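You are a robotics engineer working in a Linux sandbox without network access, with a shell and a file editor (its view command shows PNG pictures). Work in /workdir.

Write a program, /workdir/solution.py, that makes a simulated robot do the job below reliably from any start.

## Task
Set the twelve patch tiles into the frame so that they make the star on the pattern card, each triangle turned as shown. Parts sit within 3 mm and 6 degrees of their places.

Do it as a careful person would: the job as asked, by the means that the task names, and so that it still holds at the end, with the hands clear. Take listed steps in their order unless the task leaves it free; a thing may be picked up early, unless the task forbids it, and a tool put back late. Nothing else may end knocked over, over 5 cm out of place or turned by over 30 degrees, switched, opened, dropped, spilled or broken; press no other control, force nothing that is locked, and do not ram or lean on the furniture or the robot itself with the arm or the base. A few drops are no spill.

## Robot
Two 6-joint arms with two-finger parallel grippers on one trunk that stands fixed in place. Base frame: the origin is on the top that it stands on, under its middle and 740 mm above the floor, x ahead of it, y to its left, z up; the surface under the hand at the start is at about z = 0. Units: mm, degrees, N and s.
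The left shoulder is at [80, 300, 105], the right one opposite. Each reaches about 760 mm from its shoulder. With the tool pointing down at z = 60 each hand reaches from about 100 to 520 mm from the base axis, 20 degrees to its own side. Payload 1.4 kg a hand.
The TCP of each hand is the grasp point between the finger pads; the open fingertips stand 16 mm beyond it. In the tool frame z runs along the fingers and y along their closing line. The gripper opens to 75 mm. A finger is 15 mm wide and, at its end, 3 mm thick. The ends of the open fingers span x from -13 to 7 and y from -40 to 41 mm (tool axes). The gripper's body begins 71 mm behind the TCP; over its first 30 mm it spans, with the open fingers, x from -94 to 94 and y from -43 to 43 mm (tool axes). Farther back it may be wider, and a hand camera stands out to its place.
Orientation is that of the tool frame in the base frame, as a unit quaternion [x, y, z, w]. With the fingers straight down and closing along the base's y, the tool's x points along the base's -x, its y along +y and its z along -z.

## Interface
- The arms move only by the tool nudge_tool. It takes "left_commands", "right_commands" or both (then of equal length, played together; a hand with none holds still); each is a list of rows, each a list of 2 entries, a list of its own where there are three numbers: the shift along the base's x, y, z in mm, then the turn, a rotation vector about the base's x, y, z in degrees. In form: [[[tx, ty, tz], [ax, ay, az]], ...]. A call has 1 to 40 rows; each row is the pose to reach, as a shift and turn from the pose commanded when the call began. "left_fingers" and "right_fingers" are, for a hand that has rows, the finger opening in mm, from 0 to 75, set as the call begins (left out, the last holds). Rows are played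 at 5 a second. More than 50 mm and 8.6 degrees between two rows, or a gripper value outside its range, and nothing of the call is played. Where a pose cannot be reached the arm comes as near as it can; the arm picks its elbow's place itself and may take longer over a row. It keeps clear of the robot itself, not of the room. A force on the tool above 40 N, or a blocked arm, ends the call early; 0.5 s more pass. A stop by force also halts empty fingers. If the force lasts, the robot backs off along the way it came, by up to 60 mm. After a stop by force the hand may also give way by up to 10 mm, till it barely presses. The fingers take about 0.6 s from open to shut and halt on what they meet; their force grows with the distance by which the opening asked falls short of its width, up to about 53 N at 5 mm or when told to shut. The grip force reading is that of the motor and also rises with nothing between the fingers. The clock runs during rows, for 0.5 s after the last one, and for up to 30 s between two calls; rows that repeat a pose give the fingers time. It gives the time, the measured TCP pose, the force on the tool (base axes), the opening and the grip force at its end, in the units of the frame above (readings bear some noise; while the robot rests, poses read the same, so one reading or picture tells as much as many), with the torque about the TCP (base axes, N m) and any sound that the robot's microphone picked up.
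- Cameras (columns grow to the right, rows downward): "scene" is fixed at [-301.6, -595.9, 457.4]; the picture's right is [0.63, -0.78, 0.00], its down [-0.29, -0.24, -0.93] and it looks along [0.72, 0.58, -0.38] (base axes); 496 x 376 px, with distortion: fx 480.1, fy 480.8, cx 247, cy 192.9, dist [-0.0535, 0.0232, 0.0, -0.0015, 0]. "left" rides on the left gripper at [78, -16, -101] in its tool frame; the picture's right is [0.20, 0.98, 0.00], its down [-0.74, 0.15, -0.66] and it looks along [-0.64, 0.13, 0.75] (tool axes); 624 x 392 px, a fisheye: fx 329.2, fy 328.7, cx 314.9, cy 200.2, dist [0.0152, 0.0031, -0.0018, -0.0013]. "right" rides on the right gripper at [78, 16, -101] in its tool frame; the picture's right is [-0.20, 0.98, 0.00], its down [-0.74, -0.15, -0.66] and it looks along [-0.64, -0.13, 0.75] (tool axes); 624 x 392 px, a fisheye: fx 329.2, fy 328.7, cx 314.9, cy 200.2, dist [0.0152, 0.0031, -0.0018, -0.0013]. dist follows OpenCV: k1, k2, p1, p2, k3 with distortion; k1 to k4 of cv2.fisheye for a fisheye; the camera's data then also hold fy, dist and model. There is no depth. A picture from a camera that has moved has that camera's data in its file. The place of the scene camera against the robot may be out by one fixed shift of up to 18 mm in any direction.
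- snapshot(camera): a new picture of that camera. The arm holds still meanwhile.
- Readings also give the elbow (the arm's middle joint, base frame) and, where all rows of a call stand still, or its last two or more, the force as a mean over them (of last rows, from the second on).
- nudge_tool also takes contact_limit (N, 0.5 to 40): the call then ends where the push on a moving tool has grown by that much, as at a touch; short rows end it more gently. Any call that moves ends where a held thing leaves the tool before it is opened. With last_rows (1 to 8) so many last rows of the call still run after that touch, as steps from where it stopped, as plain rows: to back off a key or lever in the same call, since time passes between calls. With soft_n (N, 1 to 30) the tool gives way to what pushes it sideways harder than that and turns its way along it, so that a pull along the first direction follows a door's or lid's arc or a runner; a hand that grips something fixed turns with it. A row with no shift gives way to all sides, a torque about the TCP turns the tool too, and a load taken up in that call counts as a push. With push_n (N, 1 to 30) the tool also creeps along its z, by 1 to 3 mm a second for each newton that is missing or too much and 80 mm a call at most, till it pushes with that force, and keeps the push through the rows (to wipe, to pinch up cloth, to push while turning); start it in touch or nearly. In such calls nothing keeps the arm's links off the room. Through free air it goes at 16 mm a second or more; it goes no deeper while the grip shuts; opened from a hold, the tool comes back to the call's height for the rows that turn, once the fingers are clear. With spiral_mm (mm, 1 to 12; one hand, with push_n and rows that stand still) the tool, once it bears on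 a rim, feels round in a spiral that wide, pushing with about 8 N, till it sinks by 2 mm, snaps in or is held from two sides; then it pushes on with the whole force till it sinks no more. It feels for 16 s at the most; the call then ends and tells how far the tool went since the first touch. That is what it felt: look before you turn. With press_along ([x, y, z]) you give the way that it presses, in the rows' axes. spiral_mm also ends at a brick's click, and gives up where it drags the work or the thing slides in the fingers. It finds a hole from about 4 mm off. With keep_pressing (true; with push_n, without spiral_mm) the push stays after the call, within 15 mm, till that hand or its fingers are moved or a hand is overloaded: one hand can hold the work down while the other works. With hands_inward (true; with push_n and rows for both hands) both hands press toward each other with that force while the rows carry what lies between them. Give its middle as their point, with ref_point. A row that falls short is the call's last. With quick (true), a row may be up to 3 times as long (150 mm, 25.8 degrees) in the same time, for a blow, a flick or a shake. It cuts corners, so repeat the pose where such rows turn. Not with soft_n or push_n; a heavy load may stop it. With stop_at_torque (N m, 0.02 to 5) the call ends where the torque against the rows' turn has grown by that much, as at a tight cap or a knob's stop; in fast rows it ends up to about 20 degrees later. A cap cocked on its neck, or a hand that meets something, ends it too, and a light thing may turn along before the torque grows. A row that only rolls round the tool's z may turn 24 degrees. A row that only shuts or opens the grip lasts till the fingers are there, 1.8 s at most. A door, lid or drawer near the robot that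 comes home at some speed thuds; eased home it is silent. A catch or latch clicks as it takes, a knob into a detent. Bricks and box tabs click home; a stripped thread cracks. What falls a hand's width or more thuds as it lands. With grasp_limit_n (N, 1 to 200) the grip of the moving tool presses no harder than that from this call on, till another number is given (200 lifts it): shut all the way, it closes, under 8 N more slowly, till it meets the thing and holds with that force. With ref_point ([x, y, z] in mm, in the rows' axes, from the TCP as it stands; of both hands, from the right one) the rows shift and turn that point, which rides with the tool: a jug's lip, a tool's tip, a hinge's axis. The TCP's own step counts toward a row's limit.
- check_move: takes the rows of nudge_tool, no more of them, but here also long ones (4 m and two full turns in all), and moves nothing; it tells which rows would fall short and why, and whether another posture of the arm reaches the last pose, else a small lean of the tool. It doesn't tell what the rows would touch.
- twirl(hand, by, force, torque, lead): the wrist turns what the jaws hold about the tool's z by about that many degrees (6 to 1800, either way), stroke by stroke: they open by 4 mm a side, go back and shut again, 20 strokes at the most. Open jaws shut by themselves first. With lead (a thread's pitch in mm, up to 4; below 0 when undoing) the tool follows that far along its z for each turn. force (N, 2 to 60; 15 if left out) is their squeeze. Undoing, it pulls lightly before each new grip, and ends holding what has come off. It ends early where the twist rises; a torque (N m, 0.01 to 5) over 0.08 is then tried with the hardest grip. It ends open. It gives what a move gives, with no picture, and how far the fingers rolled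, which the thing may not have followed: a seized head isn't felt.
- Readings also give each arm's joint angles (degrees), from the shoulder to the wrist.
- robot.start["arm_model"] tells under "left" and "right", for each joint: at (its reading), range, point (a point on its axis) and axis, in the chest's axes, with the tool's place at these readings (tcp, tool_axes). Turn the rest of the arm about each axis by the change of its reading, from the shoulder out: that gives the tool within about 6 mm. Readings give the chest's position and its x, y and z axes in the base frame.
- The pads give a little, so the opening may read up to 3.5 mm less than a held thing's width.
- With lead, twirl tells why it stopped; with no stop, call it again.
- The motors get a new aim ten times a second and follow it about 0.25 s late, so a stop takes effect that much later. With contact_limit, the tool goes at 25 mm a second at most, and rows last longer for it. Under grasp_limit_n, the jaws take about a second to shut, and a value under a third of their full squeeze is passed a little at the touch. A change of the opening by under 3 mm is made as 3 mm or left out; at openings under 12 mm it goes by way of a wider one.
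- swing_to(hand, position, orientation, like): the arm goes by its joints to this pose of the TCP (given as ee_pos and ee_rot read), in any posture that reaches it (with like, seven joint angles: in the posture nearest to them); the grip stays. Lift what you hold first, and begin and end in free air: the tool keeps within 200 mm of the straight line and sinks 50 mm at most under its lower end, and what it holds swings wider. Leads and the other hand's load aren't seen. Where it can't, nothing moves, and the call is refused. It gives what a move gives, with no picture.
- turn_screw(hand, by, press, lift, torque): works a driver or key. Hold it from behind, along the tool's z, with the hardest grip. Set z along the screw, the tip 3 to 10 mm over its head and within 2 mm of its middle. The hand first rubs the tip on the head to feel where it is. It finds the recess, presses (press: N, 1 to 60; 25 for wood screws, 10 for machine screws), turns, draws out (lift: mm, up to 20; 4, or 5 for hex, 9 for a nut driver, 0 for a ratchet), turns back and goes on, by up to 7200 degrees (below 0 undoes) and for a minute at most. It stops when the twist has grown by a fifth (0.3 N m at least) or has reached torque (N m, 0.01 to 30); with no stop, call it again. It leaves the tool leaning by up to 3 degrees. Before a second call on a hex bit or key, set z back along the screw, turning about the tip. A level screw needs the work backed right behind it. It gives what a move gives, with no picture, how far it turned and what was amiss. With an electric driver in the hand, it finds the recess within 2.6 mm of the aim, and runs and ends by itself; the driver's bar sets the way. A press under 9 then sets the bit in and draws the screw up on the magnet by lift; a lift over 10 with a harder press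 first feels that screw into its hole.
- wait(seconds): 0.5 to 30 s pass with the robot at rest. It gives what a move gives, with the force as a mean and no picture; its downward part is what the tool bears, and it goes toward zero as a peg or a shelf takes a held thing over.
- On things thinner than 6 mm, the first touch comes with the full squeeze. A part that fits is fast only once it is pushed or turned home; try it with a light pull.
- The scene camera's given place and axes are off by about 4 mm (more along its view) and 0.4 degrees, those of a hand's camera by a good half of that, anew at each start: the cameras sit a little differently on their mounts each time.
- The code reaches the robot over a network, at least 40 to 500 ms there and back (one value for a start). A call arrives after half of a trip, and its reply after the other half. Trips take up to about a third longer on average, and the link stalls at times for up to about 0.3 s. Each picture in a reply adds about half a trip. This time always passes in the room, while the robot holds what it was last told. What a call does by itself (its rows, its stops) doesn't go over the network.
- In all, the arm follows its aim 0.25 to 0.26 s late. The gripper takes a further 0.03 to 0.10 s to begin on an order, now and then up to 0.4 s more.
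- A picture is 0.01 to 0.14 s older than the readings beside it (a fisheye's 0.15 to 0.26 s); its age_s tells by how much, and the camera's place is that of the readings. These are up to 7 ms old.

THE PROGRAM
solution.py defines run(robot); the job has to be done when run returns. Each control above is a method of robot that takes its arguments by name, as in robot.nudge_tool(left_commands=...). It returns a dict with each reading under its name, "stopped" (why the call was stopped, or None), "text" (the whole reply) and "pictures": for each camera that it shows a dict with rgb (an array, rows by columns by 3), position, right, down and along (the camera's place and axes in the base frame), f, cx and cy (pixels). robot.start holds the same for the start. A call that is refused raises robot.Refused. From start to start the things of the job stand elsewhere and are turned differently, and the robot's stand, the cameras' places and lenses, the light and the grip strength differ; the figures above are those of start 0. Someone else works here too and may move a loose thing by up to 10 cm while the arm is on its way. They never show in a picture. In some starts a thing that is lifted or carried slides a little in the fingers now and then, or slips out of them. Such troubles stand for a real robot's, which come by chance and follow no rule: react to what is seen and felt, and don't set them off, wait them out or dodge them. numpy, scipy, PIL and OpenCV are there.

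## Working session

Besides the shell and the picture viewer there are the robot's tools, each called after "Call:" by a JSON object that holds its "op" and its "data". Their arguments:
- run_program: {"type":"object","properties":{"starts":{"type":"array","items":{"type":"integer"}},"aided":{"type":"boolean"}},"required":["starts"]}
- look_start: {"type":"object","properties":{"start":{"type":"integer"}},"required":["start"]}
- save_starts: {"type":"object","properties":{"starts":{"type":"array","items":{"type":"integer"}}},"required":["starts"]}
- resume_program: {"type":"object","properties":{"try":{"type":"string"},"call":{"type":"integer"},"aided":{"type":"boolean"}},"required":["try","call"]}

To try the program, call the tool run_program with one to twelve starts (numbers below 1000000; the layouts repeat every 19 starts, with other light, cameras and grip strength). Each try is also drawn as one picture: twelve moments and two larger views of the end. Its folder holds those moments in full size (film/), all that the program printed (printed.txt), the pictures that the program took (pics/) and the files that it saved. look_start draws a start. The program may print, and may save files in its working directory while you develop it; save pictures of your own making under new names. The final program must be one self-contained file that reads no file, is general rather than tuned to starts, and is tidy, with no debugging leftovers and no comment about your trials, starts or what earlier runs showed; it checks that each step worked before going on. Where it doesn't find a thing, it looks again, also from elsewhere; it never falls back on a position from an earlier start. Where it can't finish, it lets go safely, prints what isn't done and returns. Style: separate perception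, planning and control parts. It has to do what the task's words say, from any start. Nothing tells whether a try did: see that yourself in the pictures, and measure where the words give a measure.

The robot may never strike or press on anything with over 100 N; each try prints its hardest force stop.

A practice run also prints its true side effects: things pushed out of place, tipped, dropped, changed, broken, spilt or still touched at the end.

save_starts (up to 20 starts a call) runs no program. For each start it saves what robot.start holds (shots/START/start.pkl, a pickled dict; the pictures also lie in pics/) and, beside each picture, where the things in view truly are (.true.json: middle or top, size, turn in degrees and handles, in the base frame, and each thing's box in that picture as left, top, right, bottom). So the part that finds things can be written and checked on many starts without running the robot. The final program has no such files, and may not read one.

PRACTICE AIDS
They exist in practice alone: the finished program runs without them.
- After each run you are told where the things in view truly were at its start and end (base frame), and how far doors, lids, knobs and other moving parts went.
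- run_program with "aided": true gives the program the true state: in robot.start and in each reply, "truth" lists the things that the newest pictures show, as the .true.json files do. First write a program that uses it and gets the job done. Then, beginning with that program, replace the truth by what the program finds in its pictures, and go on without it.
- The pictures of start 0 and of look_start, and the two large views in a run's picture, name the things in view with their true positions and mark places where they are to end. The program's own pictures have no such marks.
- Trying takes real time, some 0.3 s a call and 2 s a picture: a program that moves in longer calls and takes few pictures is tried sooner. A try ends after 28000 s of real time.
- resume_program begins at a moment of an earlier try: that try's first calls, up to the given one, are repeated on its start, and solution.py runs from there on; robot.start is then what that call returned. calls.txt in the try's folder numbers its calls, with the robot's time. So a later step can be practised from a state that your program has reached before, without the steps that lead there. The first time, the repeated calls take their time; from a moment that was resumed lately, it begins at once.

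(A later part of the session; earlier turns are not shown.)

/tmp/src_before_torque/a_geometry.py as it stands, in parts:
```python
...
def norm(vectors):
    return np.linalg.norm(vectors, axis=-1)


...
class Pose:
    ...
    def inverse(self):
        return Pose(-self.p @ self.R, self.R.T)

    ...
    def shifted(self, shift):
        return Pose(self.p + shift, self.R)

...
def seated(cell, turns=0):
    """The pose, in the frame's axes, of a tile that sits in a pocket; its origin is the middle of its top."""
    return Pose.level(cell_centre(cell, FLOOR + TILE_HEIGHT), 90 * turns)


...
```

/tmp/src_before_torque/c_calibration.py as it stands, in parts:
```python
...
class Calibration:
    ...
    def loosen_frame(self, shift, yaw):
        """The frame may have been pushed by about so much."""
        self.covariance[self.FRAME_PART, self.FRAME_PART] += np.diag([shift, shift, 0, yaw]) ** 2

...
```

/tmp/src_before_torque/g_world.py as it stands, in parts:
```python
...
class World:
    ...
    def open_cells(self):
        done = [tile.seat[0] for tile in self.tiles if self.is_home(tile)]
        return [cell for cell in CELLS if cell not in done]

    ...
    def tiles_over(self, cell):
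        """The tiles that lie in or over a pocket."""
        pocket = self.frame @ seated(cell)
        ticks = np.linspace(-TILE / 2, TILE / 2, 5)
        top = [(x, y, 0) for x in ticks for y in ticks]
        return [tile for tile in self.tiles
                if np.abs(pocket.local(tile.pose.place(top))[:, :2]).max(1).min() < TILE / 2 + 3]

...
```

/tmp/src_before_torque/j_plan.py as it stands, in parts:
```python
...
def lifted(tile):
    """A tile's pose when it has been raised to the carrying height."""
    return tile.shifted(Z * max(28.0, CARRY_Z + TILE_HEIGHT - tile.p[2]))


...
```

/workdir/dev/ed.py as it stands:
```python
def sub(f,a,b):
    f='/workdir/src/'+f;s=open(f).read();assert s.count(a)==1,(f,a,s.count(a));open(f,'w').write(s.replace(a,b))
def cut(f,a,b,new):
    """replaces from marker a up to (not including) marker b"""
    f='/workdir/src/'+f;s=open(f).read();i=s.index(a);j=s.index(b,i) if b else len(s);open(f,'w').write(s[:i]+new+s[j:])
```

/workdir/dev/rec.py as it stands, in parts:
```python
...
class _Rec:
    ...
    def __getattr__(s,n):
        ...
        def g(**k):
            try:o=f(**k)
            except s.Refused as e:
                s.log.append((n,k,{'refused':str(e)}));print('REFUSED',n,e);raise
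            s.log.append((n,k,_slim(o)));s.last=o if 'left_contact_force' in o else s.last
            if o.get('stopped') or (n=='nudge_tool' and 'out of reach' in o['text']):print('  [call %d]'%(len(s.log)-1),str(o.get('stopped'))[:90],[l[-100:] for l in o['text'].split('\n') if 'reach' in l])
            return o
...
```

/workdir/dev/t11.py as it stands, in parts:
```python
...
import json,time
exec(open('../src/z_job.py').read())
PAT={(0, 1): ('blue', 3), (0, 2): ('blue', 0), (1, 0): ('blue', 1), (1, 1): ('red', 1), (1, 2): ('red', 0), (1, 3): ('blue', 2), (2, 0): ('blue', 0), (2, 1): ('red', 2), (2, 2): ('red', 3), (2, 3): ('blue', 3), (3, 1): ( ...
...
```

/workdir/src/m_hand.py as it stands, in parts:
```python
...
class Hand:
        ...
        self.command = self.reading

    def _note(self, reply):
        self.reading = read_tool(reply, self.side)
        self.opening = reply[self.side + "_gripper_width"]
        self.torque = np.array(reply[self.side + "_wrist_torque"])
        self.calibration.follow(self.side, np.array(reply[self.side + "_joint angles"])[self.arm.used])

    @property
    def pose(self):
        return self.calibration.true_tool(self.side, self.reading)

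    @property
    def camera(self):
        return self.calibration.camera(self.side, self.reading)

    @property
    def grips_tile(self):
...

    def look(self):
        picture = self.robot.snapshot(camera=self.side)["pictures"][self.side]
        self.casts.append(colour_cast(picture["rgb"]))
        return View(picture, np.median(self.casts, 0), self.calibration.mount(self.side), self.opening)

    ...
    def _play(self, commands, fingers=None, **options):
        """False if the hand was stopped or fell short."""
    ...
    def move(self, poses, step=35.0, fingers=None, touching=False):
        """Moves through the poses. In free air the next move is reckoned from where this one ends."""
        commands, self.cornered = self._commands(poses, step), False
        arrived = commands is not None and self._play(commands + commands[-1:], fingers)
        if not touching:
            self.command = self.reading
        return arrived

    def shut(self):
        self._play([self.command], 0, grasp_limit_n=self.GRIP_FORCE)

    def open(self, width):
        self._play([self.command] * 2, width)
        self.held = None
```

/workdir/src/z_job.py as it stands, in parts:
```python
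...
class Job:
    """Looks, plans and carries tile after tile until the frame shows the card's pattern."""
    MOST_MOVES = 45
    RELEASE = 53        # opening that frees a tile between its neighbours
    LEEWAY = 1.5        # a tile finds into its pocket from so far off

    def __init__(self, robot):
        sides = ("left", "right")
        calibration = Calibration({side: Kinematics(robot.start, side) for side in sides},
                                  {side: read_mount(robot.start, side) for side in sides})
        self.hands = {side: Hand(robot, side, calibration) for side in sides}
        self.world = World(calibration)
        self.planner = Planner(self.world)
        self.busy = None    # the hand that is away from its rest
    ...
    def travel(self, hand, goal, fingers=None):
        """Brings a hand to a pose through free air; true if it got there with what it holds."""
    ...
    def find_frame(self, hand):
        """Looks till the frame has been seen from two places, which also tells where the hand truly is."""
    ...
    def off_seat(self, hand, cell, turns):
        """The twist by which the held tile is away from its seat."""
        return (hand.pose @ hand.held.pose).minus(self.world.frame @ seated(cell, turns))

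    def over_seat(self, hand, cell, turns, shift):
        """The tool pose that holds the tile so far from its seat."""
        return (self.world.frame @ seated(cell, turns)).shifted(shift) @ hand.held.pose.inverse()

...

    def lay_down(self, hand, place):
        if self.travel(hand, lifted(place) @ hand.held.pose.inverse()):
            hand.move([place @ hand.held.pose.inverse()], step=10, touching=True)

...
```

```bash
cd /workdir && cat > solution.py <<'E'
import numpy as np
def run(robot):
    s=robot.start
    S='left' if s['left_ee_pos'][2]<s['right_ee_pos'][2] else 'right'
    print(s[S+'_ee_pos'],s[S+'_ee_rot'],s[S+'_contact_force'],s[S+'_wrist_torque'])
    robot.snapshot(camera=S)
E
for a in "41 121" "61 195" ; do set -- $a; awk -v a=$2 '$1>=a-12 && $1<=a' /tmp/trace_24_$1.txt | cut -c1-170; done
```

```text
 110     look r 138_right [ 192.5 -238.8   80.3] frame True 176/188 s1.2 seen 4 known 12 open 7  F [1.8 0.3 0.4]
 112     look r 140_right [ 176.5 -236.9   37.7] frame True 120/128 s1.3 seen 3 known 12 open 7  F [-0.2  0.1  0.8]
 114     shut 42.8
 115   pick True
 117     look r 146_right [273.2 -98.3  78.7] frame True 287/292 s1.5 seen 3 known 11 open 7 held[-0.6  0.1  9.7] rel[ 0.5  0.5 32.7 -0.3 -1.2  0. ] F [-3.9 -2.3 -0.2]
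 119     look r 148_right [272.  -98.8  58.2] frame True 259/265 s1.6 seen 2 known 11 open 7 held[-0.6  0.1  9.9] rel[-1.   0.1 12.  -0.1  0.   0.3] F [-0.3  0.1  1.4]
 121     look r 150_right [273.  -99.7  50.6] frame True 260/266 s2.2 seen 2 known 11 open 7 held[-0.6  0.1  9.8] rel[ 0.3 -1.1  4.6  0.7  1.  -0.8] F [ 8.2  2.5 12. ]
 183     look l 216_left [315.6  -3.   56.4] frame True 106/106 s0.9 seen 6 known 11 open 5 held[-4.5  1.   9.8] rel[-0.4 -0.8 12.3  0.1 -0.4 -0. ] F [ 2.4 -2.9  0.5]
 185     look l 219_left [318.   -3.2  48.9] frame True 92/92 s1.7 seen 7 known 11 open 5 held[-4.6  1.   9.7] rel[ 1.6 -0.9  4.8 -0.  -0.5  0.1] F [-2.   0.5  5.6]
 187     look l 221_left [318.3  -2.4  76.7] frame True 123/128 s1.4 seen 5 known 11 open 5 held[-4.5  1.   9.6] rel[ 1.9 -0.2 32.8  0.2 -0.2  0.5] F [ 0.3 -0.6 -1.1]
 189     look l 223_left [317.1  -1.5  56.8] frame True 104/104 s1.7 seen 5 known 11 open 5 held[-4.6  1.   9.7] rel[ 0.8  0.7 12.8  0.   0.1  0.2] F [0.1 0.1 0.3]
 191     look l 225_left [316.   -0.   54.1] frame True 107/107 s1.2 seen 6 known 11 open 5 held[-4.6  1.   9.6] rel[-0.3  2.3 10.1  0.2  0.2  0.2] F [ 2.  -1.8  0.1]
 193     look l 227_left [315.3  -0.9  55.1] frame True 107/107 s1.7 seen 6 known 11 open 5 held[-4.7  1.1  9.8] rel[-0.8  1.4 11.  -0.1 -0.  -0.1] F [ 3.6 -4.4  0.3]
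 195     look l 229_left [315.5  -2.3  50.1] frame True 98/98 s1.6 seen 7 known 11 open 5 held[-5.2  1.1 10.3] rel[-0.3 -0.1  5.7 -0.2 -0.4 -0.1] F [ 1.3 -1.9  9.6]
```

Call:
{"op": "resume_program", "data": {"try": "024_start41", "call": 120, "aided": true}}

```text
start 41: the program ran to its end; ended at 250 s after 1 calls; force stops 0; side effects: star red9 is still touched; picture: runs/028_start41/film.png
truly, at the start (base frame, mm): red patch tile middle [435.0, -249.0, 18.0], turned 115.0 degrees; blue patch tile middle [437.0, -396.0, 18.0], turned 132.0 degrees; blue patch tile middle [380.0, 125.0, 18.0], turned -179.0 degrees; red patch tile middle [442.0, 297.0, 18.0], turned 78.0 degrees; blue patch tile middle [282.0, 294.0, 18.0], turned 58.0 degrees; blue patch tile middle [306.0, -353.0, 18.0], turned 155.0 degrees; red patch tile middle [364.0, 240.0, 18.0], turned -105.0 degrees; blue patch tile middle [352.0, -446.0, 18.0], turned 27.0 degrees; blue patch tile middle [233.0, -389.0, 18.0], turned -68.0 degrees; red patch tile middle [170.0, -238.0, 18.0], turned -97.0 degrees; blue patch tile middle [202.0, 267.0, 18.0], turned -8.0 degrees; label feeder middle [281.0, 260.0, -84.0], turned -90.0 degrees; patch frame middle [295.0, -70.0, 23.0], turned -90.0 degrees; purple work board middle [295.0, -70.0, 4.0], turned -90.0 degrees; star pattern card middle [582.0, -38.0, 133.0], turned -91.0 degrees; grooved post middle [406.0, 306.0, -278.0], turned -95.0 degrees
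truly, at the end (base frame, mm): red patch tile middle [325.0, -100.0, 28.0], turned 0.0 degrees; blue patch tile middle [385.0, -40.0, 28.0], turned -90.0 degrees; blue patch tile middle [380.0, 125.0, 18.0], turned -179.0 degrees; red patch tile middle [442.0, 297.0, 18.0], turned 78.0 degrees; blue patch tile middle [282.0, 294.0, 18.0], turned 58.0 degrees; blue patch tile middle [265.0, -160.0, 28.0], turned -90.0 degrees; red patch tile middle [364.0, 240.0, 18.0], turned -105.0 degrees; blue patch tile middle [324.0, -160.0, 28.0], turned -180.0 degrees; blue patch tile middle [385.0, -100.0, 28.0], turned 0.0 degrees; red patch tile middle [265.0, -101.0, 33.0], turned -91.0 degrees; blue patch tile middle [192.0, 158.0, 18.0], turned -46.0 degrees; blue patch tile middle [202.0, 267.0, 18.0], turned -8.0 degrees; patch frame middle [295.0, -70.0, 23.0], turned -90.0 degrees; purple work board middle [295.0, -70.0, 4.0], turned -90.0 degrees; label feeder middle [281.0, 260.0, -84.0], turned -90.0 degrees; star pattern card middle [582.0, -38.0, 133.0], turned -91.0 degrees
[266.8, -104.7, 55.0] [-0.021, 0.986, 0.009, -0.166] [8.4, 2.1, 12.5] [-0.2, 0.1, 0.08]
```

Call:
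{"op": "resume_program", "data": {"try": "024_start61", "call": 194, "aided": true}}

```text
start 61: the program ran to its end; ended at 309 s after 1 calls; force stops 0; side effects: star red6 is still touched; picture: runs/029_start61/film.png
truly, at the start (base frame, mm): red patch tile middle [380.0, -165.0, 18.0], turned -83.0 degrees; blue patch tile middle [455.0, -275.0, 16.0], turned 124.0 degrees; blue patch tile middle [393.0, 220.0, 18.0], turned 166.0 degrees; red patch tile middle [205.0, 360.0, 18.0], turned 75.0 degrees; blue patch tile middle [182.0, 289.0, 18.0], turned -114.0 degrees; blue patch tile middle [279.0, -142.0, 18.0], turned -83.0 degrees; red patch tile middle [453.0, 333.0, 17.0], turned -28.0 degrees; blue patch tile middle [170.0, -143.0, 18.0], turned -106.0 degrees; blue patch tile middle [170.0, -345.0, 18.0], turned -83.0 degrees; red patch tile middle [302.0, -263.0, 18.0], turned 108.0 degrees; blue patch tile middle [381.0, 407.0, 18.0], turned -153.0 degrees; blue patch tile middle [276.0, 357.0, 18.0], turned -20.0 degrees; patch frame middle [295.0, 30.0, 23.0], turned -90.0 degrees; purple work board middle [295.0, 30.0, 4.0], turned -90.0 degrees; star pattern card middle [571.0, -12.0, 133.0], turned -89.0 degrees
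truly, at the end (base frame, mm): red patch tile middle [265.0, 61.0, 28.0], turned -180.0 degrees; blue patch tile middle [325.0, -60.0, 28.0], turned -180.0 degrees; blue patch tile middle [393.0, 220.0, 18.0], turned 166.0 degrees; red patch tile middle [205.0, 360.0, 18.0], turned 75.0 degrees; blue patch tile middle [182.0, 289.0, 18.0], turned -114.0 degrees; blue patch tile middle [385.0, 0.0, 28.0], turned 0.0 degrees; red patch tile middle [323.0, 0.0, 35.0], turned 0.0 degrees; blue patch tile middle [265.0, -60.0, 28.0], turned -90.0 degrees; blue patch tile middle [170.0, -345.0, 18.0], turned -82.0 degrees; red patch tile middle [325.0, 61.0, 28.0], turned 90.0 degrees; blue patch tile middle [325.0, 121.0, 28.0], turned 90.0 degrees; blue patch tile middle [385.0, 60.0, 28.0], turned -90.0 degrees; patch frame middle [295.0, 30.0, 23.0], turned -90.0 degrees; purple work board middle [295.0, 30.0, 4.0], turned -90.0 degrees; star pattern card middle [571.0, -12.0, 133.0], turned -89.0 degrees
[317.8, -0.1, 46.7] [0.016, 0.99, -0.011, 0.143] [2.6, -2.0, 8.1] [0.2, 0.23, 0.02]
```

```bash
cd /workdir && cat > solution.py <<'E'
import numpy as np
def run(robot):
    s=robot.start
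    S='left' if s['left_ee_pos'][2]<s['right_ee_pos'][2] else 'right'
    print(s[S+'_ee_pos'],s[S+'_contact_force'],s['clock'])
    o=robot.nudge_tool(**{S+'_commands':[[[0,0,0],[0,0,0]]]*2},push_n=6,spiral_mm=3,press_along=[0,0,-1])
    print(o[S+'_ee_pos'],o[S+'_contact_force'],o['clock'],o['stopped'])
    print([l for l in o['text'].split('\n') if not l.startswith(('left_','right_','chest','clock'))][:4])
    robot.snapshot(camera=S)
E
```

```text
(no output)
```

Call:
{"op": "resume_program", "data": {"try": "024_start41", "call": 120, "aided": true}}

```text
start 41: the program ran to its end; ended at 267 s after 2 calls; force stops 0; side effects: star red9 is still touched; picture: runs/030_start41/film.png
truly, at the start (base frame, mm): red patch tile middle [435.0, -249.0, 18.0], turned 115.0 degrees; blue patch tile middle [437.0, -396.0, 18.0], turned 132.0 degrees; blue patch tile middle [380.0, 125.0, 18.0], turned -179.0 degrees; red patch tile middle [442.0, 297.0, 18.0], turned 78.0 degrees; blue patch tile middle [282.0, 294.0, 18.0], turned 58.0 degrees; blue patch tile middle [306.0, -353.0, 18.0], turned 155.0 degrees; red patch tile middle [364.0, 240.0, 18.0], turned -105.0 degrees; blue patch tile middle [352.0, -446.0, 18.0], turned 27.0 degrees; blue patch tile middle [233.0, -389.0, 18.0], turned -68.0 degrees; red patch tile middle [170.0, -238.0, 18.0], turned -97.0 degrees; blue patch tile middle [202.0, 267.0, 18.0], turned -8.0 degrees; label feeder middle [281.0, 260.0, -84.0], turned -90.0 degrees; patch frame middle [295.0, -70.0, 23.0], turned -90.0 degrees; purple work board middle [295.0, -70.0, 4.0], turned -90.0 degrees; star pattern card middle [582.0, -38.0, 133.0], turned -91.0 degrees; grooved post middle [406.0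, 306.0, -278.0], turned -95.0 degrees
truly, at the end (base frame, mm): red patch tile middle [324.0, -100.0, 28.0], turned 0.0 degrees; blue patch tile middle [385.0, -40.0, 28.0], turned -90.0 degrees; blue patch tile middle [380.0, 125.0, 18.0], turned -179.0 degrees; red patch tile middle [442.0, 297.0, 18.0], turned 78.0 degrees; blue patch tile middle [282.0, 294.0, 18.0], turned 58.0 degrees; blue patch tile middle [265.0, -160.0, 28.0], turned -90.0 degrees; red patch tile middle [364.0, 240.0, 18.0], turned -105.0 degrees; blue patch tile middle [324.0, -161.0, 28.0], turned -180.0 degrees; blue patch tile middle [385.0, -101.0, 28.0], turned 0.0 degrees; red patch tile middle [265.0, -101.0, 28.0], turned -91.0 degrees; blue patch tile middle [192.0, 158.0, 18.0], turned -46.0 degrees; blue patch tile middle [202.0, 267.0, 18.0], turned -8.0 degrees; patch frame middle [295.0, -70.0, 23.0], turned -90.0 degrees; purple work board middle [295.0, -70.0, 4.0], turned -90.0 degrees; label feeder middle [281.0, 260.0, -84.0], turned -90.0 degrees; star pattern card middle [582.0, -38.0, 133.0], turned -91.0 degrees
[266.8, -104.7, 55.0] [8.4, 2.1, 12.5] 248.8
[270.0, -105.7, 50.3] [-3.6, -0.9, 4.4] 266.0 None
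["right joints allow a turn about the tool's z of: [90.0, -150.0]", 'the right tool went since the first touch: [0.3, -0.1, -4.5]']
```

Call:
{"op": "resume_program", "data": {"try": "024_start61", "call": 194, "aided": true}}

```text
start 61: the program ran to its end; ended at 326 s after 2 calls; force stops 0; side effects: star frame is still touched; star red6 is still touched; picture: runs/031_start61/film.png
truly, at the start (base frame, mm): red patch tile middle [380.0, -165.0, 18.0], turned -83.0 degrees; blue patch tile middle [455.0, -275.0, 16.0], turned 124.0 degrees; blue patch tile middle [393.0, 220.0, 18.0], turned 166.0 degrees; red patch tile middle [205.0, 360.0, 18.0], turned 75.0 degrees; blue patch tile middle [182.0, 289.0, 18.0], turned -114.0 degrees; blue patch tile middle [279.0, -142.0, 18.0], turned -83.0 degrees; red patch tile middle [453.0, 333.0, 17.0], turned -28.0 degrees; blue patch tile middle [170.0, -143.0, 18.0], turned -106.0 degrees; blue patch tile middle [170.0, -345.0, 18.0], turned -83.0 degrees; red patch tile middle [302.0, -263.0, 18.0], turned 108.0 degrees; blue patch tile middle [381.0, 407.0, 18.0], turned -153.0 degrees; blue patch tile middle [276.0, 357.0, 18.0], turned -20.0 degrees; patch frame middle [295.0, 30.0, 23.0], turned -90.0 degrees; purple work board middle [295.0, 30.0, 4.0], turned -90.0 degrees; star pattern card middle [571.0, -12.0, 133.0], turned -89.0 degrees
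truly, at the end (base frame, mm): red patch tile middle [265.0, 61.0, 28.0], turned -180.0 degrees; blue patch tile middle [326.0, -60.0, 28.0], turned -180.0 degrees; blue patch tile middle [393.0, 220.0, 18.0], turned 166.0 degrees; red patch tile middle [205.0, 360.0, 18.0], turned 75.0 degrees; blue patch tile middle [182.0, 289.0, 18.0], turned -114.0 degrees; blue patch tile middle [386.0, 0.0, 28.0], turned 0.0 degrees; red patch tile middle [325.0, -1.0, 30.0], turned 0.0 degrees; blue patch tile middle [266.0, -60.0, 28.0], turned -90.0 degrees; blue patch tile middle [170.0, -345.0, 18.0], turned -82.0 degrees; red patch tile middle [326.0, 61.0, 28.0], turned 90.0 degrees; blue patch tile middle [325.0, 121.0, 28.0], turned 90.0 degrees; blue patch tile middle [385.0, 60.0, 28.0], turned -90.0 degrees; patch frame middle [295.0, 30.0, 23.0], turned -90.0 degrees; purple work board middle [295.0, 30.0, 4.0], turned -90.0 degrees; star pattern card middle [571.0, -12.0, 133.0], turned -89.0 degrees
[317.8, -0.1, 46.7] [2.6, -2.0, 8.1] 309.2
[320.3, -0.2, 41.6] [-2.5, 3.0, 8.0] 326.1 None
["left joints allow a turn about the tool's z of: [170.0, -70.0]", 'the left tool went since the first touch: [2.1, -0.3, -4.9]']
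```

Call:
{"op": "resume_program", "data": {"try": "024_start46", "call": 164, "aided": true}}

```text
start 46: the program ran to its end; ended at 288 s after 2 calls; force stops 0; side effects: star frame is still touched; star blue10 is still touched; picture: runs/032_start46/film.png
truly, at the start (base frame, mm): red patch tile middle [467.0, -227.0, 18.0], turned -101.0 degrees; blue patch tile middle [463.0, -367.0, 18.0], turned -49.0 degrees; blue patch tile middle [442.0, 194.0, 18.0], turned -11.0 degrees; red patch tile middle [260.0, 324.0, 18.0], turned 98.0 degrees; blue patch tile middle [280.0, 253.0, 18.0], turned 107.0 degrees; blue patch tile middle [300.0, -235.0, 18.0], turned -162.0 degrees; red patch tile middle [341.0, 345.0, 18.0], turned 78.0 degrees; blue patch tile middle [363.0, -379.0, 18.0], turned 162.0 degrees; blue patch tile middle [247.0, -376.0, 18.0], turned 61.0 degrees; red patch tile middle [218.0, -283.0, 18.0], turned -156.0 degrees; blue patch tile middle [340.0, 175.0, 18.0], turned -173.0 degrees; blue patch tile middle [445.0, 359.0, 18.0], turned 11.0 degrees; teal work board middle [300.0, -365.0, -118.0], turned -90.0 degrees; patch frame middle [345.0, -20.0, 23.0], turned -90.0 degrees; purple work board middle [345.0, -20.0, 4.0], turned -90.0 degrees; star pattern card middle [640.0, -32.0, 133.0], turned -90.0 degrees
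truly, at the end (base frame, mm): red patch tile middle [375.0, -50.0, 28.0], turned 0.0 degrees; blue patch tile middle [435.0, -50.0, 28.0], turned 0.0 degrees; blue patch tile middle [442.0, 194.0, 18.0], turned -11.0 degrees; red patch tile middle [260.0, 324.0, 18.0], turned 98.0 degrees; blue patch tile middle [280.0, 253.0, 18.0], turned 107.0 degrees; blue patch tile middle [315.0, -110.0, 28.0], turned -90.0 degrees; red patch tile middle [341.0, 345.0, 18.0], turned 78.0 degrees; blue patch tile middle [375.0, -110.0, 28.0], turned 180.0 degrees; blue patch tile middle [255.0, -50.0, 28.0], turned 90.0 degrees; red patch tile middle [315.0, -50.0, 28.0], turned -90.0 degrees; blue patch tile middle [435.0, 9.0, 33.0], turned -90.0 degrees; blue patch tile middle [445.0, 359.0, 18.0], turned 11.0 degrees; patch frame middle [345.0, -20.0, 23.0], turned -90.0 degrees; purple work board middle [345.0, -20.0, 4.0], turned -90.0 degrees; star pattern card middle [640.0, -32.0, 133.0], turned -90.0 degrees; teal work board middle [300.0, -365.0, -118.0], turned -90.0 degrees
[432.9, 10.2, 42.5] [3.3, -3.8, 6.2] 271.4
[433.4, 11.4, 42.2] [-5.0, 1.9, 4.8] 288.2 None
["left joints allow a turn about the tool's z of: [150.0, -80.0]", 'the left tool went since the first touch: [0.1, 0.1, 0.3]']
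```

```bash
cd /workdir && cat > dev/t47.py <<'E'
import glob,re,pickle,numpy as np,sys
np.set_printoptions(suppress=True,precision=1,linewidth=200)
allr=[]
for f in sorted(glob.glob('/tmp/looks_*_*.pkl')):
    run,start=re.findall(r'\d+',f)
    if int(run) not in(15,20,23,24):continue
    D=pickle.load(open(f,'rb'))
    for side in('left','right'):
        r=[]
        for b in D:
            if b['side']!=side or not b['sheld'] or not b['frame']:continue
            p,R=b['tool'];fz=b['frame'][0][2]
            rel=b['sheld'][0][2]-fz-28.3
            if rel>4.4:continue
            tips=[(R@np.array([x,y,16])+p)[2]-fz-16 for x in(-13,7) for y in(-23,23)]
            pitch=np.degrees(np.arcsin(np.hypot(*R[:2,2])))
            r.append((rel,min(tips),b['force'][2],pitch))
            allr.append(r[-1])
        r=np.array(r);blk=r[(r[:,0]>1.8)&(r[:,2]>3)]
        if len(blk):print(run,start,side[0],'min tip %.1f'%r[:,1].min(),'blocked (rel,tip,pitch):',*blk[:,[0,1,3]])
a=np.array(allr);print(len(a),'tip pct',np.percentile(a[:,1],[1,10,50,90,99]),'rel pct',np.percentile(a[:,0],[1,10,50,90,99]))
E
python3 dev/t47.py
```

```text
15 22 r min tip 1.1 blocked (rel,tip,pitch): [ 3.7  6.4 15.6]
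15 26 l min tip 2.7 blocked (rel,tip,pitch): [ 2.6  3.  10.8]
15 29 l min tip 2.8 blocked (rel,tip,pitch): [ 2.4  3.8 17.5] [ 3.2  4.1 10.1] [2.1 3.4 0.1]
20 29 l min tip 2.6 blocked (rel,tip,pitch): [2.2 3.8 0.9]
20 29 r min tip 2.9 blocked (rel,tip,pitch): [2.2 3.4 9.8]
23 33 r min tip 1.7 blocked (rel,tip,pitch): [1.9 7.7 3.6]
23 38 l min tip 2.2 blocked (rel,tip,pitch): [ 2.2  2.2 10.5]
23 40 r min tip 2.4 blocked (rel,tip,pitch): [2.3 2.4 0.7]
23 42 l min tip 3.4 blocked (rel,tip,pitch): [2.3 5.3 0.8]
23 53 l min tip 4.3 blocked (rel,tip,pitch): [1.9 4.7 9.5] [2.2 4.3 1.6]
24 41 r min tip 2.7 blocked (rel,tip,pitch): [ 4.3  7.2 15.5]
24 46 l min tip 4.3 blocked (rel,tip,pitch): [ 3.5  5.3 10.1] [ 1.8  4.6 10.3] [2.4 4.7 0.3] [2.4 4.3 0.3]
24 61 l min tip 2.3 blocked (rel,tip,pitch): [3.5 5.3 0.4] [2.7 4.6 0.4]
357 tip pct [0.8 1.8 3.1 4.5 7.4] rel pct [-0.9 -0.4  0.4  1.7  3.3]
```

```bash
cd /workdir && PYTHONPATH=dev python3 - <<'E'
from ed import *
sub('m_hand.py','''        self.torque = np.array(reply[self.side + "_wrist_torque"])
''','')
cut('m_hand.py','''    @property
    def borne_side''','    def look(self):','')
sub('m_hand.py','''    def shut(self):
''','''    def feel_for_pocket(self):
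        """Presses down lightly and feels round in a small spiral till the held tile sinks."""
        self._play([self.command] * 2, push_n=6, spiral_mm=3, press_along=[0, 0, -1])
        self.command = self.reading

    def shut(self):
''')
sub('z_job.py','''    LEEWAY = 1.5        # a tile finds into its pocket from so far off
''','')
cut('z_job.py','    def over_seat(','    def lay_down(','''    def over_seat(self, hand, cell, turns, height):
        """The tool pose that holds the tile so high above its seat."""
        return (self.world.frame @ seated(cell, turns)).shifted(height * Z) @ hand.held.pose.inverse()

    def bring_over(self, hand, cell, turns):
        """Carries the held tile to above its pocket; true once the pocket is seen there, and empty."""
        for rise in (0, 0, 25, 50):
            above = lifted(self.world.frame @ seated(cell, turns)).shifted(rise * Z)
            if not (hand.grips_tile and self.travel(hand, above @ hand.held.pose.inverse())):
                return False
            if self.look(hand).shows_frame and norm(self.off_seat(hand, cell, turns)[:2]) < 8:
                return not self.world.tiles_over(cell)
            if self.world.frame_amiss:
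                self.find_frame(hand)
        return False

    def line_up(self, hand, cell, turns):
        """Brings the held tile just over its pocket; true once it is seen to be there."""
        for attempt in range(5):
            if not (hand.move([self.over_seat(hand, cell, turns, HOVER)], step=10) and hand.grips_tile):
                return False
            sight = self.look(hand)
            miss = self.off_seat(hand, cell, turns)
            near = norm(miss[:2]) < 1.4 + 0.3 * attempt and abs(miss[2] - HOVER) < 3 and norm(miss[3:]) < 1.5
            if near and (sight.shows_frame and sight.held or attempt > 1):
                return True
        return False

    def depth_in_pocket(self, hand, cell, turns):
        """Looks how far the held tile reaches below the rim; endlessly short if it is lost, askew or off its pocket."""
        self.world.calibration.loosen_frame(0.5, 0.15)
        if not hand.grips_tile:
            return -np.inf
        self.look(hand)
        miss = self.off_seat(hand, cell, turns)
        return RIM - FLOOR - miss[2] if norm(miss[:2]) < 3.5 and norm(miss[3:]) < 4 else -np.inf

    def insert(self, hand, cell, turns):
        """Sets the held tile into a pocket, by feel if it catches on the rim; true once it may be let go.

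        Fingertips that meet the frame can keep it from going deep; it then drops home as they open.
        """
        for deep_enough in (1.0, 0.0, -1.0):
            if not (self.bring_over(hand, cell, turns) and self.line_up(hand, cell, turns)):
                return False
            hand.move([self.over_seat(hand, cell, turns, -0.5)], step=3, touching=True)
            depth = self.depth_in_pocket(hand, cell, turns)
            if depth > 2.5:
                return True
            if depth > -2.5:
                hand.feel_for_pocket()
                if self.depth_in_pocket(hand, cell, turns) > deep_enough:
                    return True
        return False

''')
E
cat > dev/e9.py <<'E'


# experiment: every pocket is believed to be some mm from where it is
_rng, _bias, _tries = np.random.default_rng(5), np.zeros(3), []
_off, _over, _insert, _depth, _let = Job.off_seat, Job.over_seat, Job.insert, Job.depth_in_pocket, Job.let_go
Job.off_seat = lambda self, *a: _off(self, *a) - np.r_[_bias, 0, 0, 0]
Job.over_seat = lambda self, h, c, t, s: _over(self, h, c, t, s).shifted(_bias)
def _counting(self, *a):
    _tries.append(round(float(_depth(self, *a)), 1))
    return _tries[-1]
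def _biased(self, *a):
    global _bias
    w = _rng.uniform(0, 2 * np.pi)
    _bias = 2.4 * np.array([np.cos(w), np.sin(w), 0])
    _tries.clear()
    r = _insert(self, *a)
    print(_tries, '' if r else 'FAILED', end=' ')
    return r
def _letting(self, hand):
    _let(self, hand); print('open', len(self.world.open_cells()), end='; ')
Job.depth_in_pocket, Job.insert, Job.let_go = _counting, _biased, _letting
E
dev/build.sh src/z_job.py dev/e9.py
```

```text
1693 solution.py
```

Call:
{"op": "run_program", "data": {"starts": [46,41,61], "aided": true}}

```text
start 46: the program ran to its end; ended at 969 s after 459 calls; force stops 0; side effects: none; picture: runs/033_start46/film.png
truly, at the start (base frame, mm): red patch tile middle [467.0, -227.0, 18.0], turned -101.0 degrees; blue patch tile middle [463.0, -367.0, 18.0], turned -49.0 degrees; blue patch tile middle [442.0, 194.0, 18.0], turned -11.0 degrees; red patch tile middle [260.0, 324.0, 18.0], turned 98.0 degrees; blue patch tile middle [280.0, 253.0, 18.0], turned 107.0 degrees; blue patch tile middle [300.0, -235.0, 18.0], turned -162.0 degrees; red patch tile middle [341.0, 345.0, 18.0], turned 78.0 degrees; blue patch tile middle [363.0, -379.0, 18.0], turned 162.0 degrees; blue patch tile middle [247.0, -376.0, 18.0], turned 61.0 degrees; red patch tile middle [218.0, -283.0, 18.0], turned -156.0 degrees; blue patch tile middle [340.0, 175.0, 18.0], turned -173.0 degrees; blue patch tile middle [445.0, 359.0, 18.0], turned 11.0 degrees; teal work board middle [300.0, -365.0, -118.0], turned -90.0 degrees; patch frame middle [345.0, -20.0, 23.0], turned -90.0 degrees; purple work board middle [345.0, -20.0, 4.0], turned -90.0 degrees; star pattern card middle [640.0, -32.0, 133.0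], turned -90.0 degrees
truly, at the end (base frame, mm): red patch tile middle [375.0, -50.0, 28.0], turned 0.0 degrees; blue patch tile middle [435.0, -50.0, 28.0], turned 0.0 degrees; blue patch tile middle [256.0, 10.0, 28.0], turned 180.0 degrees; red patch tile middle [315.0, 10.0, 28.0], turned -180.0 degrees; blue patch tile middle [376.0, 70.0, 28.0], turned 90.0 degrees; blue patch tile middle [376.0, -110.0, 28.0], turned 180.0 degrees; red patch tile middle [375.0, 10.0, 28.0], turned 90.0 degrees; blue patch tile middle [255.0, -49.0, 28.0], turned 90.0 degrees; blue patch tile middle [315.0, -110.0, 28.0], turned -90.0 degrees; red patch tile middle [315.0, -49.0, 28.0], turned -90.0 degrees; blue patch tile middle [436.0, 10.0, 28.0], turned -90.0 degrees; blue patch tile middle [316.0, 70.0, 28.0], turned 0.0 degrees; teal work board middle [300.0, -365.0, -118.0], turned -90.0 degrees; patch frame middle [346.0, -20.0, 23.0], turned -90.0 degrees; purple work board middle [345.0, -20.0, 4.0], turned -90.0 degrees
  [call 41] stopped in row 2 (right hand): it sank and bears again, or is held from two sides; the com []
[0.7, 6.4]  open 11; [0.5, 0.8, 6.3]  open 10; [6.8]  open 9;   [call 102] stopped in row 2 (right hand): it sank and bears again, or is held from two sides; the com []
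[-0.4, 5.1]  open 8;   [call 122] stopped in row 2 (right hand): it sank and bears again, or is held from two sides; the com []
[-0.3, 5.8]  open 7; [6.1]  open 6; [-0.3, -0.2, -0.1, -0.2, -0.1, 0.2]  open 6; [0.3, 0.7, -0.1, -inf, -0.0, -inf] FAILED open 6;   [call 250] stopped in row 2 (left hand): it sank and bears again, or is held from two sides; the comm []
[1.2, -inf, 0.6, 6.6]  open 5; [4.0]  open 4; [4.1]  open 3; [-0.6, -0.5, -0.3, 0.1]  open 3; [1.9, -inf, -inf, -inf] FAILED open 3; [-0.5, -0.5, -0.4, 0.2]  open 3; [6.5]  open 2;   [call 421] stopped in row 2 (left hand): it sank and bears again, or is held from two sides; the comm []
[-0.5, 5.5]  open 1;   [call 439] stopped in row 2 (left hand): it sank and bears again, or is held from two sides; the comm []
[0.1, 5.2]  open 0; All twelve tiles sit in the frame as the card shows.

start 41: the program ran to its end; ended at 840 s after 363 calls; force stops 0; side effects: none; picture: runs/033_start41/film.png
truly, at the start (base frame, mm): red patch tile middle [435.0, -249.0, 18.0], turned 115.0 degrees; blue patch tile middle [437.0, -396.0, 18.0], turned 132.0 degrees; blue patch tile middle [380.0, 125.0, 18.0], turned -179.0 degrees; red patch tile middle [442.0, 297.0, 18.0], turned 78.0 degrees; blue patch tile middle [282.0, 294.0, 18.0], turned 58.0 degrees; blue patch tile middle [306.0, -353.0, 18.0], turned 155.0 degrees; red patch tile middle [364.0, 240.0, 18.0], turned -105.0 degrees; blue patch tile middle [352.0, -446.0, 18.0], turned 27.0 degrees; blue patch tile middle [233.0, -389.0, 18.0], turned -68.0 degrees; red patch tile middle [170.0, -238.0, 18.0], turned -97.0 degrees; blue patch tile middle [202.0, 267.0, 18.0], turned -8.0 degrees; label feeder middle [281.0, 260.0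, -84.0], turned -90.0 degrees; patch frame middle [295.0, -70.0, 23.0], turned -90.0 degrees; purple work board middle [295.0, -70.0, 4.0], turned -90.0 degrees; star pattern card middle [582.0, -38.0, 133.0], turned -91.0 degrees; grooved post middle [406.0, 306.0, -278.0], turned -95.0 degrees
truly, at the end (base frame, mm): red patch tile middle [324.0, -100.0, 28.0], turned 0.0 degrees; blue patch tile middle [324.0, -160.0, 28.0], turned 180.0 degrees; blue patch tile middle [205.0, -100.0, 28.0], turned 90.0 degrees; red patch tile middle [325.0, -40.0, 28.0], turned 90.0 degrees; blue patch tile middle [204.0, -40.0, 28.0], turned 180.0 degrees; blue patch tile middle [263.0, -160.0, 28.0], turned -90.0 degrees; red patch tile middle [265.0, -40.0, 28.0], turned 180.0 degrees; blue patch tile middle [384.0, -100.0, 28.0], turned 0.0 degrees; blue patch tile middle [385.0, -41.0, 28.0], turned -90.0 degrees; red patch tile middle [264.0, -100.0, 28.0], turned -90.0 degrees; blue patch tile middle [264.0, 19.0, 28.0], turned 0.0 degrees; blue patch tile middle [325.0, 20.0, 28.0], turned 90.0 degrees; label feeder middle [281.0, 260.0, -84.0], turned -90.0 degrees; patch frame middle [294.0, -70.0, 23.0], turned -90.0 degrees; purple work board middle [295.0, -70.0, 4.0], turned -90.0 degrees; grooved post middle [321.0, 304.0, -278.0], turned -82.0 degrees
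[0.1, 0.9, -0.1, 0.3]  open 12; [6.4]  open 11; [-0.6, -0.7, 6.0]  open 10;   [call 114] stopped in row 2 (right hand): it sank and bears again, or is held from two sides; the com []
[0.8, 7.9]  open 9;   [call 135] stopped in row 2 (right hand): it sank and bears again, or is held from two sides; the com []
[0.0, 6.4]  open 8; [6.4]  open 7; [0.9, -inf, 0.5, -inf, 0.8, -inf] FAILED open 7; [6.8]  open 6; [-0.6, -0.7, 5.8]  open 5; [6.1]  open 4; [6.3]  open 3; [4.9]  open 2; [4.9]  open 1; [0.2, 1.4]  open 1; [6.6]  open 0; All twelve tiles sit in the frame as the card shows.

start 61: the program ran to its end; ended at 791 s after 397 calls; force stops 0; side effects: none; picture: runs/033_start61/film.png
truly, at the start (base frame, mm): red patch tile middle [380.0, -165.0, 18.0], turned -83.0 degrees; blue patch tile middle [455.0, -275.0, 16.0], turned 124.0 degrees; blue patch tile middle [393.0, 220.0, 18.0], turned 166.0 degrees; red patch tile middle [205.0, 360.0, 18.0], turned 75.0 degrees; blue patch tile middle [182.0, 289.0, 18.0], turned -114.0 degrees; blue patch tile middle [279.0, -142.0, 18.0], turned -83.0 degrees; red patch tile middle [453.0, 333.0, 17.0], turned -28.0 degrees; blue patch tile middle [170.0, -143.0, 18.0], turned -106.0 degrees; blue patch tile middle [170.0, -345.0, 18.0], turned -83.0 degrees; red patch tile middle [302.0, -263.0, 18.0], turned 108.0 degrees; blue patch tile middle [381.0, 407.0, 18.0], turned -153.0 degrees; blue patch tile middle [276.0, 357.0, 18.0], turned -20.0 degrees; patch frame middle [295.0, 30.0, 23.0], turned -90.0 degrees; purple work board middle [295.0, 30.0, 4.0], turned -90.0 degrees; star pattern card middle [571.0, -12.0, 133.0], turned -89.0 degrees
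truly, at the end (base frame, mm): red patch tile middle [265.0, 60.0, 28.0], turned -179.0 degrees; blue patch tile middle [325.0, -60.0, 28.0], turned -180.0 degrees; blue patch tile middle [265.0, 120.0, 28.0], turned 0.0 degrees; red patch tile middle [265.0, 0.0, 28.0], turned -90.0 degrees; blue patch tile middle [205.0, 60.0, 28.0], turned -179.0 degrees; blue patch tile middle [385.0, 0.0, 28.0], turned 0.0 degrees; red patch tile middle [325.0, 0.0, 28.0], turned 0.0 degrees; blue patch tile middle [266.0, -60.0, 28.0], turned -90.0 degrees; blue patch tile middle [205.0, 0.0, 28.0], turned 91.0 degrees; red patch tile middle [325.0, 60.0, 28.0], turned 90.0 degrees; blue patch tile middle [325.0, 120.0, 28.0], turned 90.0 degrees; blue patch tile middle [385.0, 60.0, 28.0], turned -90.0 degrees; patch frame middle [295.0, 30.0, 23.0], turned -90.0 degrees; purple work board middle [295.0, 30.0, 4.0], turned -90.0 degrees; star pattern card middle [571.0, -12.0, 133.0], turned -89.0 degrees
[0.4, 0.8, 0.1, 1.8]  open 12; [0.1, 4.3]  open 11; [4.3]  open 10;   [call 103] None ["as the arm can: row 3 (row 3: the arm would meet the robot's body; short by 10.0 mm and 1.0 degrees)"]
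[-0.3, 0.1, -0.6, -0.3, -0.3, -0.1]  open 10; [6.5]  open 9; [5.4]  open 8; [5.2]  open 7; [5.7]  open 6;   [call 233] stopped in row 2 (left hand): it sank and bears again, or is held from two sides; the comm []
[1.0, 7.4]  open 5; [-0.2, 0.1, 5.7]  open 4; [5.0]  open 3; [6.7]  open 2; [1.1, 2.1]  open 2; [0.2, -0.2, 6.8]  open 1; [-inf, 1.5, 6.2]  open 0; All twelve tiles sit in the frame as the card shows.
```

```bash
cd /workdir && PYTHONPATH=dev python3 - <<'E'
from ed import *
sub('m_hand.py','spiral_mm=3','spiral_mm=6')
E
sed -i "s/if o.get('stopped') or (n==/if (o.get('stopped') and 'sank and bears' not in o['stopped']) or (n==/" dev/rec.py; dev/build.sh src/z_job.py dev/e9.py
```

```text
1693 solution.py
```

Call:
{"op": "run_program", "data": {"starts": [46,41,61], "aided": true}}

```text
start 46: the program ran to its end; ended at 776 s after 351 calls; force stops 0; side effects: none; picture: runs/034_start46/film.png
truly, at the start (base frame, mm): red patch tile middle [467.0, -227.0, 18.0], turned -101.0 degrees; blue patch tile middle [463.0, -367.0, 18.0], turned -49.0 degrees; blue patch tile middle [442.0, 194.0, 18.0], turned -11.0 degrees; red patch tile middle [260.0, 324.0, 18.0], turned 98.0 degrees; blue patch tile middle [280.0, 253.0, 18.0], turned 107.0 degrees; blue patch tile middle [300.0, -235.0, 18.0], turned -162.0 degrees; red patch tile middle [341.0, 345.0, 18.0], turned 78.0 degrees; blue patch tile middle [363.0, -379.0, 18.0], turned 162.0 degrees; blue patch tile middle [247.0, -376.0, 18.0], turned 61.0 degrees; red patch tile middle [218.0, -283.0, 18.0], turned -156.0 degrees; blue patch tile middle [340.0, 175.0, 18.0], turned -173.0 degrees; blue patch tile middle [445.0, 359.0, 18.0], turned 11.0 degrees; teal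 work board middle [300.0, -365.0, -118.0], turned -90.0 degrees; patch frame middle [345.0, -20.0, 23.0], turned -90.0 degrees; purple work board middle [345.0, -20.0, 4.0], turned -90.0 degrees; star pattern card middle [640.0, -32.0, 133.0], turned -90.0 degrees
truly, at the end (base frame, mm): red patch tile middle [375.0, -49.0, 28.0], turned 0.0 degrees; blue patch tile middle [435.0, -49.0, 28.0], turned 0.0 degrees; blue patch tile middle [255.0, 12.0, 28.0], turned 180.0 degrees; red patch tile middle [316.0, 11.0, 28.0], turned 180.0 degrees; blue patch tile middle [376.0, 72.0, 28.0], turned 89.0 degrees; blue patch tile middle [315.0, -108.0, 28.0], turned -90.0 degrees; red patch tile middle [376.0, 12.0, 28.0], turned 90.0 degrees; blue patch tile middle [376.0, -109.0, 28.0], turned 180.0 degrees; blue patch tile middle [255.0, -49.0, 28.0], turned 90.0 degrees; red patch tile middle [315.0, -48.0, 28.0], turned -90.0 degrees; blue patch tile middle [436.0, 11.0, 28.0], turned -90.0 degrees; blue patch tile middle [316.0, 72.0, 28.0], turned 0.0 degrees; teal work board middle [300.0, -365.0, -118.0], turned -90.0 degrees; patch frame middle [346.0, -19.0, 23.0], turned -90.0 degrees; purple work board middle [345.0, -20.0, 4.0], turned -90.0 degrees
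[0.3, 4.8]  open 11; [6.4]  open 10; [0.6, 7.0]  open 9; [-0.3, 6.0]  open 8; [0.4, 6.4]  open 7; [1.3, 2.0]  open 7; [-0.1, -0.9, -0.3, -0.5, 0.1, 0.5]  open 6; [0.3, -0.6, -0.1, -inf, 3.9]  open 5; [1.1, 1.2]  open 4; [5.1]  open 3; [0.1, 5.9]  open 2; [0.2, 0.2, 0.6, -inf, 3.2]  open 1; [2.1, 1.7]  open 0; All twelve tiles sit in the frame as the card shows.

start 41: the program ran to its end; ended at 870 s after 352 calls; force stops 0; side effects: none; picture: runs/034_start41/film.png
truly, at the start (base frame, mm): red patch tile middle [435.0, -249.0, 18.0], turned 115.0 degrees; blue patch tile middle [437.0, -396.0, 18.0], turned 132.0 degrees; blue patch tile middle [380.0, 125.0, 18.0], turned -179.0 degrees; red patch tile middle [442.0, 297.0, 18.0], turned 78.0 degrees; blue patch tile middle [282.0, 294.0, 18.0], turned 58.0 degrees; blue patch tile middle [306.0, -353.0, 18.0], turned 155.0 degrees; red patch tile middle [364.0, 240.0, 18.0], turned -105.0 degrees; blue patch tile middle [352.0, -446.0, 18.0], turned 27.0 degrees; blue patch tile middle [233.0, -389.0, 18.0], turned -68.0 degrees; red patch tile middle [170.0, -238.0, 18.0], turned -97.0 degrees; blue patch tile middle [202.0, 267.0, 18.0], turned -8.0 degrees; label feeder middle [281.0, 260.0, -84.0], turned -90.0 degrees; patch frame middle [295.0, -70.0, 23.0], turned -90.0 degrees; purple work board middle [295.0, -70.0, 4.0], turned -90.0 degrees; star pattern card middle [582.0, -38.0, 133.0], turned -91.0 degrees; grooved post middle [406.0, 306.0, -278.0], turned -95.0 degrees
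truly, at the end (base frame, mm): red patch tile middle [323.0, -99.0, 28.0], turned 0.0 degrees; blue patch tile middle [384.0, -41.0, 28.0], turned -90.0 degrees; blue patch tile middle [203.0, -100.0, 28.0], turned 90.0 degrees; red patch tile middle [324.0, -40.0, 28.0], turned 90.0 degrees; blue patch tile middle [204.0, -39.0, 28.0], turned 180.0 degrees; blue patch tile middle [384.0, -100.0, 28.0], turned 0.0 degrees; red patch tile middle [264.0, -40.0, 28.0], turned -180.0 degrees; blue patch tile middle [323.0, -160.0, 28.0], turned 180.0 degrees; blue patch tile middle [263.0, -160.0, 28.0], turned -90.0 degrees; red patch tile middle [263.0, -100.0, 28.0], turned -90.0 degrees; blue patch tile middle [264.0, 20.0, 28.0], turned -1.0 degrees; blue patch tile middle [324.0, 20.0, 28.0], turned 90.0 degrees; label feeder middle [281.0, 260.0, -84.0], turned -90.0 degrees; patch frame middle [294.0, -70.0, 23.0], turned -90.0 degrees; purple work board middle [295.0, -70.0, 4.0], turned -90.0 degrees; grooved post middle [321.0, 304.0, -278.0], turned -82.0 degrees
[6.4]  open 11; [0.3, 0.6, 0.2, -inf, 0.4, -inf] FAILED open 11; [6.7]  open 10; [-0.2, 5.7]  open 9; [0.5, 6.4]  open 8; [-inf, 0.5, 7.6]  open 7; [0.9, -inf, 0.6, -inf, 1.5, 6.5]  open 6; [-0.9, 4.5]  open 5; [-0.4, -inf, 6.0]  open 4; [0.3, 5.3]  open 3; [1.6, 6.4]  open 2; [5.7]  open 1; [-1.2, 5.8]  open 0; All twelve tiles sit in the frame as the card shows.

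start 61: the program ran to its end; ended at 981 s after 478 calls; force stops 0; side effects: none; picture: runs/034_start61/film.png
truly, at the start (base frame, mm): red patch tile middle [380.0, -165.0, 18.0], turned -83.0 degrees; blue patch tile middle [455.0, -275.0, 16.0], turned 124.0 degrees; blue patch tile middle [393.0, 220.0, 18.0], turned 166.0 degrees; red patch tile middle [205.0, 360.0, 18.0], turned 75.0 degrees; blue patch tile middle [182.0, 289.0, 18.0], turned -114.0 degrees; blue patch tile middle [279.0, -142.0, 18.0], turned -83.0 degrees; red patch tile middle [453.0, 333.0, 17.0], turned -28.0 degrees; blue patch tile middle [170.0, -143.0, 18.0], turned -106.0 degrees; blue patch tile middle [170.0, -345.0, 18.0], turned -83.0 degrees; red patch tile middle [302.0, -263.0, 18.0], turned 108.0 degrees; blue patch tile middle [381.0, 407.0, 18.0], turned -153.0 degrees; blue patch tile middle [276.0, 357.0, 18.0], turned -20.0 degrees; patch frame middle [295.0, 30.0, 23.0], turned -90.0 degrees; purple work board middle [295.0, 30.0, 4.0], turned -90.0 degrees; star pattern card middle [571.0, -12.0, 133.0], turned -89.0 degrees
truly, at the end (base frame, mm): red patch tile middle [251.0, 55.0, 28.0], turned 180.0 degrees; blue patch tile middle [312.0, -66.0, 28.0], turned 180.0 degrees; blue patch tile middle [251.0, 115.0, 28.0], turned 0.0 degrees; red patch tile middle [251.0, -5.0, 28.0], turned -90.0 degrees; blue patch tile middle [192.0, 55.0, 28.0], turned 180.0 degrees; blue patch tile middle [372.0, 54.0, 28.0], turned -90.0 degrees; red patch tile middle [311.0, -5.0, 28.0], turned 0.0 degrees; blue patch tile middle [251.0, -66.0, 28.0], turned -90.0 degrees; blue patch tile middle [191.0, -5.0, 28.0], turned 91.0 degrees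; red patch tile middle [312.0, 55.0, 28.0], turned 90.0 degrees; blue patch tile middle [311.0, 115.0, 28.0], turned 90.0 degrees; blue patch tile middle [371.0, -6.0, 28.0], turned 0.0 degrees; purple work board middle [295.0, 30.0, 4.0], turned -90.0 degrees; patch frame middle [281.0, 24.0, 23.0], turned -90.0 degrees; star pattern card middle [571.0, -12.0, 133.0], turned -89.0 degrees
[1.0, -inf, 0.6, 0.5]  open 12; [5.6]  open 11; [6.3]  open 10;   [call 101] None ["as the arm can: row 3 (row 3: the arm would meet the robot's body; short by 12.0 mm and 1.0 degrees)"]
[-0.2, -inf, 4.7]  open 9; [0.6, 5.2]  open 8; [1.2, 6.6]  open 7; [0.8, 5.5]  open 6; [-inf, 6.2]  open 5; [0.1, -inf, -0.1, -inf, 6.7]  open 4; [5.2]  open 3; [6.3]  open 2; [1.2, 0.5, 0.2, -0.2, 0.4, -inf] FAILED open 2; [1.2, -inf, 0.7, -inf, 0.4, 5.9]  open 1;   [call 383] None [" as the arm can: row 3 (row 3: the arm would meet the robot's body; short by 4.0 mm and 0.0 degrees)"]
[0.4, -inf, 0.6, -inf, 0.8, -inf] FAILED open 1; [0.6, 6.8]  open 0; All twelve tiles sit in the frame as the card shows.
```

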